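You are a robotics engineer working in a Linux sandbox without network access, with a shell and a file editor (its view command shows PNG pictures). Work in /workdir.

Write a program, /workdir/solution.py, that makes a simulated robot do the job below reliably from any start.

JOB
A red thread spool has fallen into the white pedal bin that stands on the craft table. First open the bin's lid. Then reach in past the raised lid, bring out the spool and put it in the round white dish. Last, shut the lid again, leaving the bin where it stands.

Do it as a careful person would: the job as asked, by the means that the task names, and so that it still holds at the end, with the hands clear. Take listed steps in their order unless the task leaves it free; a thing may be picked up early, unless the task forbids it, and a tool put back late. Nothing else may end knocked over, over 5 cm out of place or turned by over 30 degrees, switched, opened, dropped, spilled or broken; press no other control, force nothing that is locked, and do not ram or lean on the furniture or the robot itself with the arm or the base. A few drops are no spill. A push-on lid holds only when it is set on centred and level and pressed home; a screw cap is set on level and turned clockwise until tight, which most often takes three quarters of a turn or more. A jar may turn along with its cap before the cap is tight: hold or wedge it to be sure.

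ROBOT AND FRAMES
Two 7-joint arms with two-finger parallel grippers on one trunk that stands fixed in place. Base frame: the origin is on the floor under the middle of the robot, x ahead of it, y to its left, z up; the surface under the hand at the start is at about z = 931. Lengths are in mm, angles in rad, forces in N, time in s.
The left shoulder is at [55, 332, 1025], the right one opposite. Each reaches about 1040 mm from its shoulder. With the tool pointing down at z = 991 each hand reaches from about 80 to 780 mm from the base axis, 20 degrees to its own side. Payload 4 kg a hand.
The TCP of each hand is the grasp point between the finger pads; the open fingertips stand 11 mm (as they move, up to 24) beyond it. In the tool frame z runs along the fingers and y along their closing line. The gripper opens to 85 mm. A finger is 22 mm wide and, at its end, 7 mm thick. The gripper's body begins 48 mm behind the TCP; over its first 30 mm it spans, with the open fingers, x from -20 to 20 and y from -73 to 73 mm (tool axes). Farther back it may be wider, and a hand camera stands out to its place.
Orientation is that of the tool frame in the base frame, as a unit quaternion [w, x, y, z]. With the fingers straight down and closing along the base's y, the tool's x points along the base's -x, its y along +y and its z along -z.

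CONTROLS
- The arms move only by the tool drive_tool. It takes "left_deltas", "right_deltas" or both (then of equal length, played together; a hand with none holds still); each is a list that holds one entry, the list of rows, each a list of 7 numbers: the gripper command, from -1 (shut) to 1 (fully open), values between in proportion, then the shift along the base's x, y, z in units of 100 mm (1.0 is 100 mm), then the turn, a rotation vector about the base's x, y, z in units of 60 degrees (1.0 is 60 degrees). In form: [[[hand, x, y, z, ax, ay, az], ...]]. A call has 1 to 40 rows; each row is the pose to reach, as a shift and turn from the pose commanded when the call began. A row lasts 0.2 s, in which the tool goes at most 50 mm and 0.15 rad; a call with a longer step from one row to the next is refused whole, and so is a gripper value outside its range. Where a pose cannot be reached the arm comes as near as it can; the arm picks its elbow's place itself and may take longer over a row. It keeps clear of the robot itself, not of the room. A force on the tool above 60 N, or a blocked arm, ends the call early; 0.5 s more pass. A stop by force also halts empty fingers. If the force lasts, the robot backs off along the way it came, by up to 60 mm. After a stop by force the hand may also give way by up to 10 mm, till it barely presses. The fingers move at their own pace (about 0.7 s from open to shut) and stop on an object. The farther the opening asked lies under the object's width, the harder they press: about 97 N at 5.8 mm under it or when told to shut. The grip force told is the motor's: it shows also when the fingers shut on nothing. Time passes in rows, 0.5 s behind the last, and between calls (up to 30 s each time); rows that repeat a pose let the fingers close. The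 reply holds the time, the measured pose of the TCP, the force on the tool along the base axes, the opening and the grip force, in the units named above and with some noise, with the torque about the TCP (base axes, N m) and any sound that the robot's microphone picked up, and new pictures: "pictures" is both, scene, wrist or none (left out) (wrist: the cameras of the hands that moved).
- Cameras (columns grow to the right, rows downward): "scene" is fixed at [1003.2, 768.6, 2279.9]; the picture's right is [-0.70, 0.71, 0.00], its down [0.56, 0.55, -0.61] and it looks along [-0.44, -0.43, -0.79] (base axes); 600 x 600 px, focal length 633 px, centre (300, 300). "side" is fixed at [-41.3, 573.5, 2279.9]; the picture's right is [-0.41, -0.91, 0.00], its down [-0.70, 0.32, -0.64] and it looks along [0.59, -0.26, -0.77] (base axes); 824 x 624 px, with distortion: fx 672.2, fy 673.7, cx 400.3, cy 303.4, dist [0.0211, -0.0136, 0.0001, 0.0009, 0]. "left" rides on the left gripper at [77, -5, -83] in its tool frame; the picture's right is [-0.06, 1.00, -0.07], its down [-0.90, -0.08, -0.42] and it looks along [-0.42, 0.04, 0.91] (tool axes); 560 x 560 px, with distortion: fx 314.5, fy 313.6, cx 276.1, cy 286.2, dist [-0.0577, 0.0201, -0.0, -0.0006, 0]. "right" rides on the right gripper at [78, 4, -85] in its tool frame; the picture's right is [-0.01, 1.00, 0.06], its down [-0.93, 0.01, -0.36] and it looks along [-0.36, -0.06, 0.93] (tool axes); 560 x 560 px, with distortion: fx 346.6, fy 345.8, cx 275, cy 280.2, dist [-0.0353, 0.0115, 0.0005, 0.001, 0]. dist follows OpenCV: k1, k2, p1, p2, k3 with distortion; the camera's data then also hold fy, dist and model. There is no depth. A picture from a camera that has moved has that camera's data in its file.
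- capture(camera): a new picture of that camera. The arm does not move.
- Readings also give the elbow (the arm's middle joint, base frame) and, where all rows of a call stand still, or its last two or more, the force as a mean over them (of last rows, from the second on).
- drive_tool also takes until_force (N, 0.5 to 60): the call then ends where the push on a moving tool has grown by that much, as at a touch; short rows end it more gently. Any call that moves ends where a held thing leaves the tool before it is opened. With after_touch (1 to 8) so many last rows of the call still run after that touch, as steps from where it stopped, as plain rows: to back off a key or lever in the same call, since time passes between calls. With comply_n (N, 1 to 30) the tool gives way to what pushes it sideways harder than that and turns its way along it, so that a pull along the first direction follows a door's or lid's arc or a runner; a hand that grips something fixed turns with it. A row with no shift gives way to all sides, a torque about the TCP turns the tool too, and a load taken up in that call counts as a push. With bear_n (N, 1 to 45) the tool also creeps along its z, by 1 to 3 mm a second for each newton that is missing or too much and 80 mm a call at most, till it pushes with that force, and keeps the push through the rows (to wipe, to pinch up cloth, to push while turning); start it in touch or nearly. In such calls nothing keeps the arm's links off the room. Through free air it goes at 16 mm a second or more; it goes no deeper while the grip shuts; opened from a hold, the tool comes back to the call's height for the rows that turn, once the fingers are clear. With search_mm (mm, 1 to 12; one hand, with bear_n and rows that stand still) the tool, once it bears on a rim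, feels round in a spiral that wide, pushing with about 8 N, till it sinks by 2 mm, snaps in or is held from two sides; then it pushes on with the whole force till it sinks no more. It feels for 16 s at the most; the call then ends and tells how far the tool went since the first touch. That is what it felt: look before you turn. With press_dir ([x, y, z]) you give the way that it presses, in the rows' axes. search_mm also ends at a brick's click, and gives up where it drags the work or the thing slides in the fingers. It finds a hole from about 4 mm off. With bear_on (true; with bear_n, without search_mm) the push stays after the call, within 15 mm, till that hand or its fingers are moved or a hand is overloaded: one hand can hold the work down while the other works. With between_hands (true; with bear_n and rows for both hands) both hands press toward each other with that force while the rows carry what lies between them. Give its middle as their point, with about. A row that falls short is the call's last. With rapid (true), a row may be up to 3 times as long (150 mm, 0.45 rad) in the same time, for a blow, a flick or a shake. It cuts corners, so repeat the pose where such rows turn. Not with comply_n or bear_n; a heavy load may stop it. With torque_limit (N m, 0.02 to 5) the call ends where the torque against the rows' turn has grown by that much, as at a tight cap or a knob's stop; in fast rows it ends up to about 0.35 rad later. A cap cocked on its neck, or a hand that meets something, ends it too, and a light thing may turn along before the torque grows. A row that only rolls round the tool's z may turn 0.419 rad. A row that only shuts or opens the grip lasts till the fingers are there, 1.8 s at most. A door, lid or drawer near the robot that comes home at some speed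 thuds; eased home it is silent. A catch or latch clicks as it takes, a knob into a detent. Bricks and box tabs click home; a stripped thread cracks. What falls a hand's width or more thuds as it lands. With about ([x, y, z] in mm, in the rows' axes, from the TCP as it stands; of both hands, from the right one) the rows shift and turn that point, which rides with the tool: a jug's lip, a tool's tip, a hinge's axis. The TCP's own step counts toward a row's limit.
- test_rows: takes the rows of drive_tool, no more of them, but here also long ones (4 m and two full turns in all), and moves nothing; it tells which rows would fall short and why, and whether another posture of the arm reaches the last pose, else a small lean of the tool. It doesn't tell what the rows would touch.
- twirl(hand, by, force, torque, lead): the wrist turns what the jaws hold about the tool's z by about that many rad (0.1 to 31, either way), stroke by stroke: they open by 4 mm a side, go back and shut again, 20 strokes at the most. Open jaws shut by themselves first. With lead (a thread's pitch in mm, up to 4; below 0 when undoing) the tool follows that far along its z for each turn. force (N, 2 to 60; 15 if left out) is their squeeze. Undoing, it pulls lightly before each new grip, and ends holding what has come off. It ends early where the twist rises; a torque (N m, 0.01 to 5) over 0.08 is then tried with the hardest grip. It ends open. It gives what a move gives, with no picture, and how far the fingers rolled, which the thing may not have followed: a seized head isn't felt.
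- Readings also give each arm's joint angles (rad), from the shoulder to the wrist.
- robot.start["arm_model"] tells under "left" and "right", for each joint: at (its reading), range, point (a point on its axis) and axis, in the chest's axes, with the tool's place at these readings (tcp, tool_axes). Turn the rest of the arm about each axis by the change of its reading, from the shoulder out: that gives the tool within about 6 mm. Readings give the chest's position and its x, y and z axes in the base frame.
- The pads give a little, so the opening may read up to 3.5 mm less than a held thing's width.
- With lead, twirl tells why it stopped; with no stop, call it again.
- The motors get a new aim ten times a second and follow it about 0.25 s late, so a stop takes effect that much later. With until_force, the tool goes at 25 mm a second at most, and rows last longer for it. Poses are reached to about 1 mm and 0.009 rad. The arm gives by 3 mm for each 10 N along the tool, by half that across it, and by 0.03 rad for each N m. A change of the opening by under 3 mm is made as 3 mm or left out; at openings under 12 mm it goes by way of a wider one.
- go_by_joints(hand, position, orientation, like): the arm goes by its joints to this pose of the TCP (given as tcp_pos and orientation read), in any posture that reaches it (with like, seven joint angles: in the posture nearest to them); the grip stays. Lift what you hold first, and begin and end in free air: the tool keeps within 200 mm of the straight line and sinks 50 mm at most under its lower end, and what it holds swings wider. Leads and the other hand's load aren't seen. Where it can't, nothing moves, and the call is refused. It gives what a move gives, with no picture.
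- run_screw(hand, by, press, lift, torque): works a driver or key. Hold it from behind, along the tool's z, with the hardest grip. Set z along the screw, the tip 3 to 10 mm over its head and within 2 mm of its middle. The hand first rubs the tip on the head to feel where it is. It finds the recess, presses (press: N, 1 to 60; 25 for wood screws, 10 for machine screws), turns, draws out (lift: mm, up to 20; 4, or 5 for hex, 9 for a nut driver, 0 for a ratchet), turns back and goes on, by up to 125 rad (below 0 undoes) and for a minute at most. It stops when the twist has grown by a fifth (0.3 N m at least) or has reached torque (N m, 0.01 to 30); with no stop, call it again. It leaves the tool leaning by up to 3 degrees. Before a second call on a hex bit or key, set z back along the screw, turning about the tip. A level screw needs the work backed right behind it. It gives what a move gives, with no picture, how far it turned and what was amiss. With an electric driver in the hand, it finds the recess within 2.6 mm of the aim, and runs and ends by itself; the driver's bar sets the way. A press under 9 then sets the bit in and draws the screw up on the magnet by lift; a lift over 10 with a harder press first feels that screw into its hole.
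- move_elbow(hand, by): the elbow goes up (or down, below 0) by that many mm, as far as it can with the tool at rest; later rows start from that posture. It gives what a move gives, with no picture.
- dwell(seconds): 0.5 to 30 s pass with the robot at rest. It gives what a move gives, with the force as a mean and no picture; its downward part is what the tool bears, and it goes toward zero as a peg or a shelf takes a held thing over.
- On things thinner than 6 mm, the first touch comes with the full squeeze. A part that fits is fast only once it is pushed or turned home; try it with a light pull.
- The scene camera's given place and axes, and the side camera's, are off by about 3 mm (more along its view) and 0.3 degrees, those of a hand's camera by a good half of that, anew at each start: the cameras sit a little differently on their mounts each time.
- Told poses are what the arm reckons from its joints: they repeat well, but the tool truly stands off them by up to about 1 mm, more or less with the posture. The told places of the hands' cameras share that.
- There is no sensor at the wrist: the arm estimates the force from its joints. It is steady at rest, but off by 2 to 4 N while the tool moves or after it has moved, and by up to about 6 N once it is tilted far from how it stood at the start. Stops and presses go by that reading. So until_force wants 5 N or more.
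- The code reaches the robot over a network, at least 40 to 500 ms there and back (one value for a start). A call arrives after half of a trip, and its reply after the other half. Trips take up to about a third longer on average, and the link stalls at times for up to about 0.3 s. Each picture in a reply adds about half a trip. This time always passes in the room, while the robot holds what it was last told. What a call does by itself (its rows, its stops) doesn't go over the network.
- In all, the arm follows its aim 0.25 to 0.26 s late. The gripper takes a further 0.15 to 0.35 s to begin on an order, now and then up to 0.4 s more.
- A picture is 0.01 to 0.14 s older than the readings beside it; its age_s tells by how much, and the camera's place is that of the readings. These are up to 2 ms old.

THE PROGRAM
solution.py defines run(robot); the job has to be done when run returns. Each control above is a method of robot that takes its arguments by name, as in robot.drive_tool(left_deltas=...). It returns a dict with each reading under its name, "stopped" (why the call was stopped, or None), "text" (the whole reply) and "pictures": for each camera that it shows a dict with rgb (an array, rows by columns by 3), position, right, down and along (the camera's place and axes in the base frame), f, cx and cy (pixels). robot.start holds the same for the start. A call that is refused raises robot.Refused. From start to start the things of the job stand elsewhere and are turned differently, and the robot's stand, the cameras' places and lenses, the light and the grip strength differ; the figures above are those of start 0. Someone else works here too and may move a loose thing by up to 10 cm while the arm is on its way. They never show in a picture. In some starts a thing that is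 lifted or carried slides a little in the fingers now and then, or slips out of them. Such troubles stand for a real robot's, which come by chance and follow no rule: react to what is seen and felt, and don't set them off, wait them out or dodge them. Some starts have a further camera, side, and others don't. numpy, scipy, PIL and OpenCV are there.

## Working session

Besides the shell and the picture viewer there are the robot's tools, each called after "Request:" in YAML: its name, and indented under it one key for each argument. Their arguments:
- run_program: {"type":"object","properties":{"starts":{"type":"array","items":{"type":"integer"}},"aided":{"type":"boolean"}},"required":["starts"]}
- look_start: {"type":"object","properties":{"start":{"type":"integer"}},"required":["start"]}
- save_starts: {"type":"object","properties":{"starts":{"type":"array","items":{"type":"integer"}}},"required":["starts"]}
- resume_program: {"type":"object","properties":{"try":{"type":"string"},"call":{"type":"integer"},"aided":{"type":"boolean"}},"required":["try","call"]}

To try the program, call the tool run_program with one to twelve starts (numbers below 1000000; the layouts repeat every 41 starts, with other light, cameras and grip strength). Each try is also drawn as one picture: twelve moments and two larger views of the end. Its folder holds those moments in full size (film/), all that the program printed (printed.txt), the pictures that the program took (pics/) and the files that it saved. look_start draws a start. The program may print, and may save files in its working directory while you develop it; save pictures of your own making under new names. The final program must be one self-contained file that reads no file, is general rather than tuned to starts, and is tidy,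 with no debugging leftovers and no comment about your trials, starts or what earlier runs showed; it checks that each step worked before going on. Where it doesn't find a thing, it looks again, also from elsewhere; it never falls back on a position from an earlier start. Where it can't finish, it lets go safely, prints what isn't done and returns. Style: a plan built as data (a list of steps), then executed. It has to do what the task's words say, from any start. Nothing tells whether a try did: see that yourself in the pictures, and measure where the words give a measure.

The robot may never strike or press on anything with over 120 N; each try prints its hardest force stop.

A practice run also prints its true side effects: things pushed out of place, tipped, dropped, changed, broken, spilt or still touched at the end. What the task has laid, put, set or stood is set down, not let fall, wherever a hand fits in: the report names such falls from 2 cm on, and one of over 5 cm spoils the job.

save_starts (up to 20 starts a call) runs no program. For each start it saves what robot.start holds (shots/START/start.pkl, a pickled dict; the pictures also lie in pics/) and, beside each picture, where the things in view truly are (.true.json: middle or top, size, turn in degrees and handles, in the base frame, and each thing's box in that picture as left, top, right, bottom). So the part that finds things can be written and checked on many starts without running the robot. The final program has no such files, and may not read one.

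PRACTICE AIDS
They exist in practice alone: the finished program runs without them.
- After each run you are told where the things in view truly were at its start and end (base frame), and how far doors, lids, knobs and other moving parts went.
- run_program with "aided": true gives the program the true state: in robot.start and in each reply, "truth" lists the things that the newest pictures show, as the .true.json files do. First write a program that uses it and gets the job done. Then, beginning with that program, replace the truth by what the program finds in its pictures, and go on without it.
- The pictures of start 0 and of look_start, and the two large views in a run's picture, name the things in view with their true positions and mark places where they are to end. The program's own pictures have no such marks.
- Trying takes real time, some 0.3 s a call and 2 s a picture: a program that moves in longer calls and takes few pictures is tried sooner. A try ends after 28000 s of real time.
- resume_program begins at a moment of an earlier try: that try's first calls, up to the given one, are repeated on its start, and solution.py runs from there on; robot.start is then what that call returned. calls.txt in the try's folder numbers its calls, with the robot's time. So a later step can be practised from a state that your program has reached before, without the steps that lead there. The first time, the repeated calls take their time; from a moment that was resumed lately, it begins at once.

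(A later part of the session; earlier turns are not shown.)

Request:
run_program:
  starts: [0,19,21,4,26,22,18,10]

```text
start 0: the program ran to its end; ended at 285 s after 112 calls; force stops 0; side effects: none; picture: runs/027_start0/film.png
truly, at the start (base frame, mm): pedal bin lid middle [526.0, 542.0, 1329.0], turned to -0.0 degrees (shut 0.0, open 94.0); white sorting dish middle [932.0, 132.0, 950.0], turned -119.0 degrees; hello stamp middle [600.0, -401.0, 944.0], turned -96.0 degrees; brown powdered gift tag middle [613.0, -464.0, 931.0], turned -91.0 degrees; thanks stamp middle [664.0, -394.0, 944.0], turned -89.0 degrees; grey powdered gift tag middle [615.0, -518.0, 931.0], turned -95.0 degrees; pedal bin middle [527.0, 543.0, 1120.0], turned -31.0 degrees; pedal middle [440.0, 399.0, 973.0], turned to 0.0 degrees (shut 0.0, open 6.0); black ink pad lid middle [765.0, -386.0, 947.0], turned -104.0 degrees; black ink pad middle [765.0, -386.0, 940.0], turned -104.0 degrees
truly, at the end (base frame, mm): pedal bin lid middle [529.0, 543.0, 1329.0], turned to -0.0 degrees (shut 0.0, open 94.0); thread spool middle [924.0, 139.0, 950.0], turned 114.0 degrees; white sorting dish middle [932.0, 128.0, 950.0], turned -120.0 degrees; pedal bin middle [530.0, 544.0, 1120.0], turned -31.0 degrees; pedal middle [442.0, 400.0, 973.0], turned to 0.0 degrees (shut 0.0, open 6.0)
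truly, parts that move: pedal bin lid turns from 0 (shut) to 94 (open) degrees: -0 at the start, -0 to 94 on the way, -0 at the end; pedal turns from 0 (shut) to 6 (open) degrees: 0 at the start, 0 to 0.5 on the way, 0 at the end
The job is done.

start 19: the program ran to its end; ended at 807 s after 270 calls; force stops 0; side effects: none; picture: runs/027_start19/film.png
truly, at the start (base frame, mm): pedal bin lid middle [633.0, 281.0, 1313.0], turned to -0.0 degrees (shut 0.0, open 94.0); white sorting dish middle [1001.0, -109.0, 971.0], turned -15.0 degrees; pedal middle [528.0, 182.0, 989.0], turned to -0.0 degrees (shut 0.0, open 6.0); pedal bin middle [634.0, 282.0, 1122.0], turned -47.0 degrees; black fine-liner pen middle [768.0, 448.0, 955.0], turned -135.0 degrees
truly, at the end (base frame, mm): pedal bin lid middle [735.0, 378.0, 1421.0], turned to 91.7 degrees (shut 0.0, open 94.0); thread spool middle [120.0, 123.0, 61.0], turned -111.0 degrees; white sorting dish middle [1001.0, -109.0, 971.0], turned -15.0 degrees; pedal bin middle [634.0, 282.0, 1122.0], turned -47.0 degrees; pedal middle [528.0, 182.0, 989.0], turned to -0.0 degrees (shut 0.0, open 6.0)
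truly, parts that move: pedal bin lid turns from 0 (shut) to 94 (open) degrees: -0 at the start, -0 to 91.7 on the way, 91.7 at the end; pedal turns from 0 (shut) to 6 (open) degrees: -0 at the start, -0 to -0 on the way, -0 at the end; embossing folder lid turns from 0 (shut) to 180 (open) degrees: -0 at the start, -0 to -0 on the way, -0 at the end; embossing press bed slides from 0 (shut) to 254 (open) mm: 0 at the start, 0 to 0 on the way, 0 at the end; embossing press crank turns from 0 (shut) to 360 (open) degrees: 0 at the start, 0 to 0 on the way, 0 at the end
put the spool in the dish: stopped (left hand): the held thing left the tool; the commanded pose is now the measured one
Not done: bring out the spool; put the spool in the dish; have the bin where it stood; shut the lid; take the hands away

start 21: the program ran to its end; ended at 228 s after 89 calls; force stops 0; side effects: none; picture: runs/027_start21/film.png
truly, at the start (base frame, mm): pedal bin lid middle [517.0, 510.0, 1378.0], turned to -0.0 degrees (shut 0.0, open 94.0); white sorting dish middle [902.0, 181.0, 990.0], turned 18.0 degrees; hello stamp middle [610.0, -385.0, 984.0], turned -94.0 degrees; brown powdered gift tag middle [624.0, -445.0, 971.0], turned -89.0 degrees; thanks stamp middle [672.0, -375.0, 984.0], turned -87.0 degrees; grey powdered gift tag middle [628.0, -497.0, 971.0], turned -93.0 degrees; pedal bin middle [517.0, 511.0, 1165.0], turned -14.0 degrees; black ink pad lid middle [770.0, -365.0, 989.0], turned -102.0 degrees; black ink pad middle [770.0, -365.0, 982.0], turned -102.0 degrees; pedal middle [481.0, 361.0, 1015.0], turned to -0.0 degrees (shut 0.0, open 6.0); watercolour card middle [763.0, -473.0, 972.0], turned -91.0 degrees; clear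 piercing ruler middle [763.0, -175.0, 976.0], turned -165.0 degrees
truly, at the end (base frame, mm): pedal bin lid middle [541.0, 662.0, 1490.0], turned to 94.0 degrees (shut 0.0, open 94.0); thread spool middle [432.0, 501.0, 1019.0], turned -73.0 degrees; white sorting dish middle [902.0, 181.0, 990.0], turned 18.0 degrees; pedal bin middle [515.0, 511.0, 1165.0], turned -10.0 degrees; pedal middle [488.0, 359.0, 1015.0], turned to -0.0 degrees (shut 0.0, open 6.0)
truly, parts that move: pedal bin lid turns from 0 (shut) to 94 (open) degrees: -0 at the start, -0 to 94 on the way, 94 at the end; pedal turns from 0 (shut) to 6 (open) degrees: -0 at the start, -0 to -0 on the way, -0 at the end
bring out the spool: the spool lies too deep for the arm
bring out the spool: the spool lies too deep for the arm
bring out the spool: the spool lies too deep for the arm
bring out the spool: the spool lies too deep for the arm
Not done: bring out the spool; put the spool in the dish; have the bin where it stood; shut the lid; take the hands away

start 4: the program ran to its end; ended at 305 s after 109 calls; force stops 0; side effects: none; picture: runs/027_start4/film.png
truly, at the start (base frame, mm): pedal bin lid middle [667.0, 104.0, 1338.0], turned to -0.0 degrees (shut 0.0, open 94.0); white sorting dish middle [915.0, -142.0, 983.0], turned -22.0 degrees; pedal bin middle [667.0, 105.0, 1142.0], turned -31.0 degrees; pedal middle [589.0, -23.0, 1004.0], turned to -0.0 degrees (shut 0.0, open 6.0)
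truly, at the end (base frame, mm): pedal bin lid middle [669.0, 102.0, 1338.0], turned to -0.0 degrees (shut 0.0, open 94.0); thread spool middle [901.0, -147.0, 983.0], turned 99.0 degrees; white sorting dish middle [915.0, -142.0, 983.0], turned -22.0 degrees
truly, parts that move: pedal bin lid turns from 0 (shut) to 94 (open) degrees: -0 at the start, -0 to 94 on the way, -0 at the end; pedal turns from 0 (shut) to 6 (open) degrees: -0 at the start, -0 to -0 on the way, -0 at the end
The job is done.

start 26: the program ran to its end; ended at 303 s after 115 calls; force stops 0; side effects: none; picture: runs/027_start26/film.png
truly, at the start (base frame, mm): pedal bin lid middle [531.0, 562.0, 1396.0], turned to -0.0 degrees (shut 0.0, open 94.0); white sorting dish middle [930.0, 149.0, 1029.0], turned -140.0 degrees; hello stamp middle [546.0, -388.0, 1021.0], turned -98.0 degrees; brown powdered gift tag middle [557.0, -451.0, 1008.0], turned -93.0 degrees; thanks stamp middle [611.0, -383.0, 1021.0], turned -91.0 degrees; grey powdered gift tag middle [557.0, -507.0, 1008.0], turned -97.0 degrees; black ink pad lid middle [714.0, -380.0, 1025.0], turned -106.0 degrees; black ink pad middle [714.0, -380.0, 1018.0], turned -106.0 degrees; pedal middle [447.0, 440.0, 1049.0], turned to -0.0 degrees (shut 0.0, open 6.0); watercolour card middle [699.0, -491.0, 1008.0], turned -95.0 degrees; pedal bin middle [532.0, 563.0, 1192.0], turned -34.0 degrees; clear piercing ruler middle [721.0, -181.0, 1012.0], turned -169.0 degrees; foam-taped card layer middle [721.0, -170.0, 1009.0], turned -98.0 degrees
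truly, at the end (base frame, mm): pedal bin lid middle [534.0, 561.0, 1396.0], turned to -0.0 degrees (shut 0.0, open 94.0); thread spool middle [905.0, 159.0, 1030.0], turned -24.0 degrees; white sorting dish middle [930.0, 149.0, 1029.0], turned -140.0 degrees; pedal middle [444.0, 444.0, 1049.0], turned to -0.0 degrees (shut 0.0, open 6.0); pedal bin middle [535.0, 562.0, 1192.0], turned -38.0 degrees
truly, parts that move: pedal bin lid turns from 0 (shut) to 94 (open) degrees: -0 at the start, -0 to 94 on the way, -0 at the end; pedal turns from 0 (shut) to 6 (open) degrees: -0 at the start, -0 to -0 on the way, -0 at the end
put the spool in the dish: stopped (left hand): the held thing left the tool; the commanded pose is now the measured one
The job is done.

start 22: the program ran to its end; ended at 268 s after 99 calls; force stops 0; side effects: none; picture: runs/027_start22/film.png
truly, at the start (base frame, mm): pedal bin lid middle [698.0, -200.0, 1302.0], turned to -0.0 degrees (shut 0.0, open 94.0); white sorting dish middle [704.0, -761.0, 925.0], turned -105.0 degrees; pedal middle [548.0, -183.0, 949.0], turned to 0.0 degrees (shut 0.0, open 6.0); pedal bin middle [699.0, -200.0, 1094.0], turned -96.0 degrees
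truly, at the end (base frame, mm): pedal bin lid middle [701.0, -201.0, 1302.0], turned to -0.0 degrees (shut 0.0, open 94.0); thread spool middle [710.0, -765.0, 933.0], turned 157.0 degrees; white sorting dish middle [704.0, -761.0, 925.0], turned -105.0 degrees
truly, parts that move: pedal bin lid turns from 0 (shut) to 94 (open) degrees: -0 at the start, -0 to 94 on the way, -0 at the end; pedal turns from 0 (shut) to 6 (open) degrees: 0 at the start, 0 to 0.4 on the way, 0 at the end
The job is done.

start 18: the program ran to its end; ended at 174 s after 71 calls; force stops 0; side effects: none; picture: runs/027_start18/film.png
truly, at the start (base frame, mm): pedal bin lid middle [711.0, -112.0, 1222.0], turned to -0.0 degrees (shut 0.0, open 94.0); white sorting dish middle [844.0, -397.0, 873.0], turned -133.0 degrees; pedal middle [586.0, -191.0, 895.0], turned to 0.0 degrees (shut 0.0, open 6.0); pedal bin middle [712.0, -112.0, 1029.0], turned -58.0 degrees
truly, at the end (base frame, mm): pedal bin lid middle [711.0, -113.0, 1222.0], turned to -0.0 degrees (shut 0.0, open 94.0); thread spool middle [848.0, -398.0, 880.0], turned -140.0 degrees; white sorting dish middle [845.0, -397.0, 873.0], turned -133.0 degrees; pedal middle [586.0, -191.0, 895.0], turned to 0.0 degrees (shut 0.0, open 6.0)
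truly, parts that move: pedal bin lid turns from 0 (shut) to 94 (open) degrees: -0 at the start, -0 to 94 on the way, -0 at the end; pedal turns from 0 (shut) to 6 (open) degrees: 0 at the start, 0 to 0.4 on the way, 0 at the end
The job is done.

start 10: the program ran to its end; ended at 170 s after 69 calls; force stops 0; side effects: none; picture: runs/027_start10/film.png
truly, at the start (base frame, mm): pedal bin lid middle [607.0, 326.0, 1233.0], turned to -0.0 degrees (shut 0.0, open 94.0); white sorting dish middle [907.0, 119.0, 891.0], turned -115.0 degrees; pedal bin middle [608.0, 327.0, 1043.0], turned -25.0 degrees; pedal middle [545.0, 189.0, 911.0], turned to -0.0 degrees (shut 0.0, open 6.0); hello stamp middle [596.0, -587.0, 885.0], turned -100.0 degrees
truly, at the end (base frame, mm): pedal bin lid middle [607.0, 326.0, 1233.0], turned to -0.0 degrees (shut 0.0, open 94.0); thread spool middle [899.0, 118.0, 892.0], turned -92.0 degrees; white sorting dish middle [906.0, 119.0, 891.0], turned -115.0 degrees; pedal middle [545.0, 189.0, 911.0], turned to -0.0 degrees (shut 0.0, open 6.0); pedal bin middle [608.0, 327.0, 1043.0], turned -25.0 degrees
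truly, parts that move: pedal bin lid turns from 0 (shut) to 94 (open) degrees: -0 at the start, -0 to 91.9 on the way, -0 at the end; pedal turns from 0 (shut) to 6 (open) degrees: -0 at the start, -0 to -0 on the way, -0 at the end
The job is done.
```

```bash
cd /workdir && ls && wc -l src/*.py && cat mk.sh
```

```text
cal.py
data.py
dry.py
ed.py
exp
fc.py
hand.pkl
mk.sh
mont.py
off.py
pics
runs
shots
solution.py
src
src_aided_bak
start0
t1.py
t2.py
tb.py
td.py
ts.py
tt.py
xlib.py
  131 src/a_kin.py
  160 src/b_cam.py
  470 src/c_plan.py
  179 src/c_see.py
  158 src/d_arm.py
  437 src/e_job.py
   51 src/f_run.py
 1586 total
#!/bin/bash
# mk.sh [exp files...]
cat src/*.py "$@" > solution.py
```

```bash
cd /workdir && cat src/a_kin.py src/b_cam.py
```

```text
import itertools
from collections import namedtuple
from functools import cached_property

import cv2
import numpy as np
from scipy import ndimage, optimize
from scipy.spatial.transform import Rotation, Slerp

UP = np.array([0.0, 0.0, 1.0])
HANDS = ("left", "right")


class Failed(Exception):
    """A step could not be done."""


# ---------------------------------------------------------------- geometry

def unit(v):
    v = np.asarray(v, float)
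    return v / np.linalg.norm(v, axis=-1, keepdims=True)


def level(angle):
    """The horizontal unit vector(s) at this azimuth."""
    return np.stack([np.cos(angle), np.sin(angle), np.zeros_like(angle, dtype=float)], -1)


def azimuth(v):
    return np.arctan2(v[..., 1], v[..., 0])


def wrap(angle):
    return (angle + np.pi) % (2 * np.pi) - np.pi


def turn(axis, angle):
    """Rotation matrices about one unit axis, for an angle or an array of them."""
    k = np.array([[0, -axis[2], axis[1]], [axis[2], 0, -axis[0]], [-axis[1], axis[0], 0]])
    a = np.asarray(angle, float)[..., None, None]
    return np.eye(3) + np.sin(a) * k + (1 - np.cos(a)) * (k @ k)


def turn_between(start, end):
    """The rotation vector, in base axes, that takes one orientation to another."""
    return Rotation.from_matrix(end @ start.T).as_rotvec()


def tool_frame(along, camera_side):
    """Tool axes with the fingers pointing `along` and the hand camera toward `camera_side`."""
    z = unit(along)
    x = unit(camera_side - z * np.sum(camera_side * z, -1, keepdims=True))
    return np.stack(np.broadcast_arrays(x, np.cross(z, x), z), -1)


def apply(rot, v):
    return np.einsum("...ij,...j->...i", rot, v)


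class Chain:
    """Kinematics of one arm, referred to its upright posture with all joints at zero."""

    def __init__(self, model, chest):
        self.limits = np.array(model["range"])
        self.axes = unit(model["axis"])
        self.points = np.array(model["point"]) + chest
        self.tcp = np.array(model["tcp"]) + chest
        self.tool = Rotation.from_matrix(np.array(model["tool_axes"]).T).as_matrix()
        rot, shift = self.links(-np.array(model["at"]))
        self.axes, self.points = apply(rot, self.axes), apply(rot, self.points) + shift
        self.tcp, self.tool = rot[6] @ self.tcp + shift[6], rot[6] @ self.tool
        self.shoulder = np.append(self.points[0, :2], self.points[1, 2])
        self.upper, self.fore = np.diff(self.points[[1, 3, 5], 2])

    def links(self, q):
        """Rotation and shift of each of the seven links at joint angles q (..., 7)."""
        rot, shift, out = np.eye(3), np.zeros(3), []
        for i in range(7):
            step = turn(self.axes[i], q[..., i])
            shift = shift + apply(rot, self.points[i] - step @ self.points[i])
            rot = rot @ step
            out.append((rot, shift))
        return np.stack([o[0] for o in out], -3), np.stack([o[1] for o in out], -2)

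    def pose(self, q):
        rot, shift = self.links(q)
        return rot[..., 6, :, :] @ self.tcp + shift[..., 6, :], rot[..., 6, :, :] @ self.tool

    def solve(self, pos, rot, twist=0.0):
        """Joint angles for a tool pose, NaN out of reach. The third is `twist`: at 0 the elbow is on top."""
        whole = rot @ self.tool.T
        wrist = pos + whole @ (self.points[5] - self.tcp) - self.shoulder
        upper, fore = self.upper, self.fore
        with np.errstate(invalid="ignore"):
            elbow = np.arccos((np.sum(wrist ** 2, -1) - upper ** 2 - fore ** 2) / (2 * upper * fore))
            aside = self.points[5, 1] - self.shoulder[1] + fore * np.sin(elbow) * np.sin(twist)
            out = np.sqrt(wrist[..., 0] ** 2 + wrist[..., 1] ** 2 - aside ** 2)
        swing = wrap(azimuth(wrist) - np.arctan2(aside, out))
        lean = (np.arctan2(out, wrist[..., 2])
                - np.arctan2(fore * np.sin(elbow) * np.cos(twist), upper + fore * np.cos(elbow)))
        forearm = turn(UP, swing) @ turn((0, 1, 0), lean) @ turn(UP, twist) @ turn((0, 1, 0), elbow)
        m = np.swapaxes(forearm, -1, -2) @ whole
        q = np.stack([swing, lean, twist + 0 * swing, elbow, np.arctan2(m[..., 1, 2], m[..., 0, 2]),
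                      np.arccos(np.clip(m[..., 2, 2], -1, 1)), np.arctan2(m[..., 2, 1], -m[..., 2, 0])], -1)
        return q * np.sign(self.axes[:, 1] + self.axes[:, 2])

    def outreach(self, q):
        """About how far the wrist stands out from the shoulder's upright axis."""
        return self.upper * np.sin(q[..., 1]) + self.fore * np.sin(q[..., 1] + q[..., 3])

    def slack(self, q):
        """How far the nearest joint is from its limit (rad); negative where q is no posture."""
        return np.nan_to_num(np.minimum(q - self.limits[:, 0], self.limits[:, 1] - q).min(-1), nan=-9.0)

    def follow(self, q, pos, rot):
        """The postures in which the robot, moving its joints least, takes the tool through these poses."""
        postures = []
        for p, r in zip(np.moveaxis(pos, -2, 0), np.moveaxis(rot, -3, 0)):
            for share in (0.34, 0.5, 1.0, 1.0):
                turns, shifts = self.links(q)
                axes = apply(turns, self.axes)
                tcp = turns[..., 6, :, :] @ self.tcp + shifts[..., 6, :]
                levers = tcp[..., None, :] - apply(turns, self.points) - shifts
                effect = np.concatenate([np.cross(axes, levers) / 1000, axes], -1)
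                twist = np.cross(turns[..., 6, :, :] @ self.tool, r, axis=-2).sum(-1) / 2
                error = np.concatenate([(p - tcp) / 1000, twist], -1)[..., None]
                gram = np.swapaxes(effect, -1, -2) @ effect + 1e-5 * np.eye(6)
                q = q + share * (effect @ np.linalg.solve(gram, error))[..., 0]
            postures.append(q)
        return np.stack(postures, -2)


# ---------------------------------------------------------------- seeing

class View:
    """One picture with its camera's geometry, and the balls of the arms that may hide things in it."""

    def __init__(self, picture, arms=(np.zeros((0, 3)), np.zeros(0))):
        self.arms = arms
        self.rgb = np.asarray(picture["rgb"], np.float32)
        self.eye = np.array(picture["position"], float)
        self.axes = np.array([picture["right"], picture["down"], picture["along"]], float)
        self.focal = np.array([picture["f"], picture.get("fy", picture["f"])], float)
        self.centre = np.array([picture["cx"], picture["cy"]], float)
        self.dist = np.array(picture.get("dist", np.zeros(5)), float)

    def project(self, points):
        """Pixels (column, row) of base-frame points; far outside for points that are not ahead."""
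        p = (points - self.eye) @ self.axes.T
        depth = np.maximum(p[..., 2], 1e-3)
        x, y = p[..., 0] / depth, p[..., 1] / depth
        r2 = np.minimum(x * x + y * y, 4.0)
        k1, k2, p1, p2, k3 = self.dist
        gain = 1 + r2 * (k1 + r2 * (k2 + r2 * k3))
        uv = np.stack([x * gain + 2 * p1 * x * y + p2 * (r2 + 2 * x * x),
                       y * gain + p1 * (r2 + 2 * y * y) + 2 * p2 * x * y], -1)
        return np.where((r2 < 4.0)[..., None], uv * self.focal + self.centre, -1e4)

    def rays(self, pixels):
        matrix = np.array([[self.focal[0], 0, self.centre[0]], [0, self.focal[1], self.centre[1]], [0, 0, 1]])
        pixels = np.asarray(pixels, float)
        xy = cv2.undistortPoints(pixels.reshape(-1, 1, 2), matrix, self.dist).reshape(pixels.shape)
        return unit(xy @ self.axes[:2] + self.axes[2])

    def on_level(self, pixels, z):
        """Where the pixels' rays meet the horizontal plane at height z."""
        rays = self.rays(pixels)
        return self.eye + rays * ((z - self.eye[2]) / rays[..., 2])[..., None]

    def frames(self, points):
        pixels = self.project(points)
        return np.all((pixels > 3) & (pixels < np.array(self.rgb.shape[1::-1]) - 4), -1)

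    def shows(self, points):
        centres, radii = self.arms[0] - self.eye, self.arms[1] + 6
        sight = points - self.eye
        ahead = unit(sight) @ centres.T
        hidden = ((ahead > radii) & (ahead < np.linalg.norm(sight, axis=-1, keepdims=True))
                  & (np.sum(centres ** 2, -1) - ahead ** 2 < radii ** 2))
        return self.frames(points) & ~hidden.any(-1)

    def colours(self, points):
        return sample(self.rgb, self.project(points))

    @cached_property
    def slopes(self):
        return slopes(self.rgb, 1.0)

    def trace(self, outline, reach):
        """Look for the edges of an outline, a list of (line of points, whether it is dark on its left).

        Gives for each point the nearest clear edge within `reach` pixels, the direction across the
        line, and how clear the edge is, from 0 to 1; NaN where the picture does not show the point.
        """
        points = np.concatenate([line for line, _ in outline])
        dark = np.concatenate([np.full((len(line), 1), shade) for line, shade in outline])
        pixels = self.project(points)
        along = unit(self.project(points + 0.01 * np.concatenate([np.gradient(line, axis=0) for line, _ in outline]))
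                     - pixels + 1e-9)
        across = along[:, ::-1] * [-1, 1]
        offsets = np.linspace(-reach - 1, reach + 1, 25)
        probes = pixels[:, None] + offsets[:, None] * across[:, None]
        slope = np.stack([sample(s, probes) for s in self.slopes], -1)
        rise, ripple = apply(slope, across[:, None]), np.linalg.norm(apply(slope, along[:, None]), axis=-1)
        edge = np.where(dark, rise.mean(-1) * 3 ** 0.5, np.linalg.norm(rise, axis=-1))
        peak = (edge >= ndimage.maximum_filter1d(edge, 3)) & (np.abs(offsets) <= reach)
        clear = peak * np.tanh(np.maximum(edge - 1.5 * ripple - 0.006, 0) / np.where(dark, 0.16, 0.04))
        clear *= 1 - 0.5 * (offsets / reach) ** 2
        return probes[np.arange(len(points)), clear.argmax(1)], across, np.where(self.shows(points), clear.max(1), np.nan)

    def circles(self, middle, extent, step, radii, count):
        """The likeliest level circles at the height of `middle` and within `extent` of it: (centre, radius)."""
        places = patch(middle, extent, step)
        gx, gy = slopes(self.colours(places), 1.3)
        edges = np.sum((gx + 1j * gy) ** 2, -1)
        edges /= np.abs(edges) + 0.03 ** 2
        scores = []
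        for radius in radii / step:
            span = np.arange(-int(radius) - 4, int(radius) + 5)
            spot = span + 1j * span[:, None]
            ring = np.exp(-(np.abs(spot) - radius) ** 2 / 2)
            ring = ring / ring.sum() * np.exp(2j * np.angle(spot))
            scores.append(cv2.filter2D(edges.real, -1, ring.real) + cv2.filter2D(edges.imag, -1, ring.imag))
        score, size, found = np.max(scores, 0), radii[np.argmax(scores, 0)], []
        for _ in range(count):
            best = np.unravel_index(score.argmax(), score.shape)
            found.append((places[best], size[best]))
            score[np.linalg.norm(places - places[best], axis=-1) < 0.3 * size[best]] = -1
        return found


def patch(middle, extent, step):
    """A level grid of places."""
    xs, ys = (np.arange(-e, e, step) for e in extent)
    return middle + np.stack(np.broadcast_arrays(xs, ys[:, None], 0.0), -1)


def sample(image, pixels):
    flat = np.asarray(pixels, np.float32).reshape(-1, pixels.shape[-2], 2)
    values = cv2.remap(image, flat, None, cv2.INTER_LINEAR, borderMode=cv2.BORDER_REPLICATE)
    return values.reshape(pixels.shape[:-1] + image.shape[2:])


def slopes(rgb, blur):
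    """How fast each colour changes along the rows and down the columns, as a share of the brightness."""
    smooth = cv2.GaussianBlur(rgb, (0, 0), blur)
    light = cv2.GaussianBlur(rgb.mean(-1), (0, 0), 4 * blur)[..., None] + 12
    return [cv2.Sobel(smooth, -1, *order, scale=1 / 8) / light for order in ((1, 0), (0, 1))]


def support(views, outline, params, reach):
    """How much of the outline, a function of the parameters and the eye, shows as edges: from 0 to 1."""
    clear = np.concatenate([view.trace(outline(params, view.eye), reach)[2] for view in views])
    return np.nansum(clear) / max(np.isfinite(clear).sum(), 0.3 * len(clear))


def best_of(views, outline, candidates, reach):
    return max(candidates, key=lambda params: support(views, outline, params, reach))


def fit(views, outline, params, spread, reaches=(7, 4, 2)):
    """Adjust the parameters, each by about its `spread`, till the outline lies on the edges in all views.

    Each camera may be a little off its told place.
    """
    free = np.flatnonzero(spread)
    moves = np.diag(np.asarray(spread, float))[free]
    middle = outline(params, views[0].eye)[0][0].mean(0)
    doubts = np.array([[0.5 + 0.004 * np.linalg.norm(view.eye - middle)] for view in views])

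    def outlines(x):
        shifts = doubts * x[len(free):].reshape(-1, 3)
        return [[(line + shift, dark) for line, dark in outline(params + x[:len(free)] @ moves, view.eye)]
                for view, shift in zip(views, shifts)]

    def misses(x):
        return np.concatenate([np.sum((view.project(np.concatenate([line for line, _ in lines])) - edge) * across, -1)
                               for view, lines, (edge, across, _) in zip(views, outlines(x), traces)])

    x = np.zeros(len(free) + 3 * len(views))
    for reach in np.repeat(reaches, 2):
        traces = [view.trace(lines, reach) for view, lines in zip(views, outlines(x))]
        clear = np.nan_to_num(np.concatenate([trace[2] for trace in traces]))
        miss, step = misses(x), np.zeros(len(x))
        effect = np.column_stack([(misses(x + 1e-4 * e) - miss) / 1e-4 for e in np.eye(len(x))])
        for scale in (1.0, 0.6, 0.4, 0.3):
            weighted = effect.T * clear / (1 + ((miss + effect @ step) / (scale * reach)) ** 2) ** 2
            step = -np.linalg.solve(weighted @ effect + 2 * np.eye(len(x)), weighted @ miss + 2 * x)
        x += step
    return params + x[:len(free)] @ moves
```

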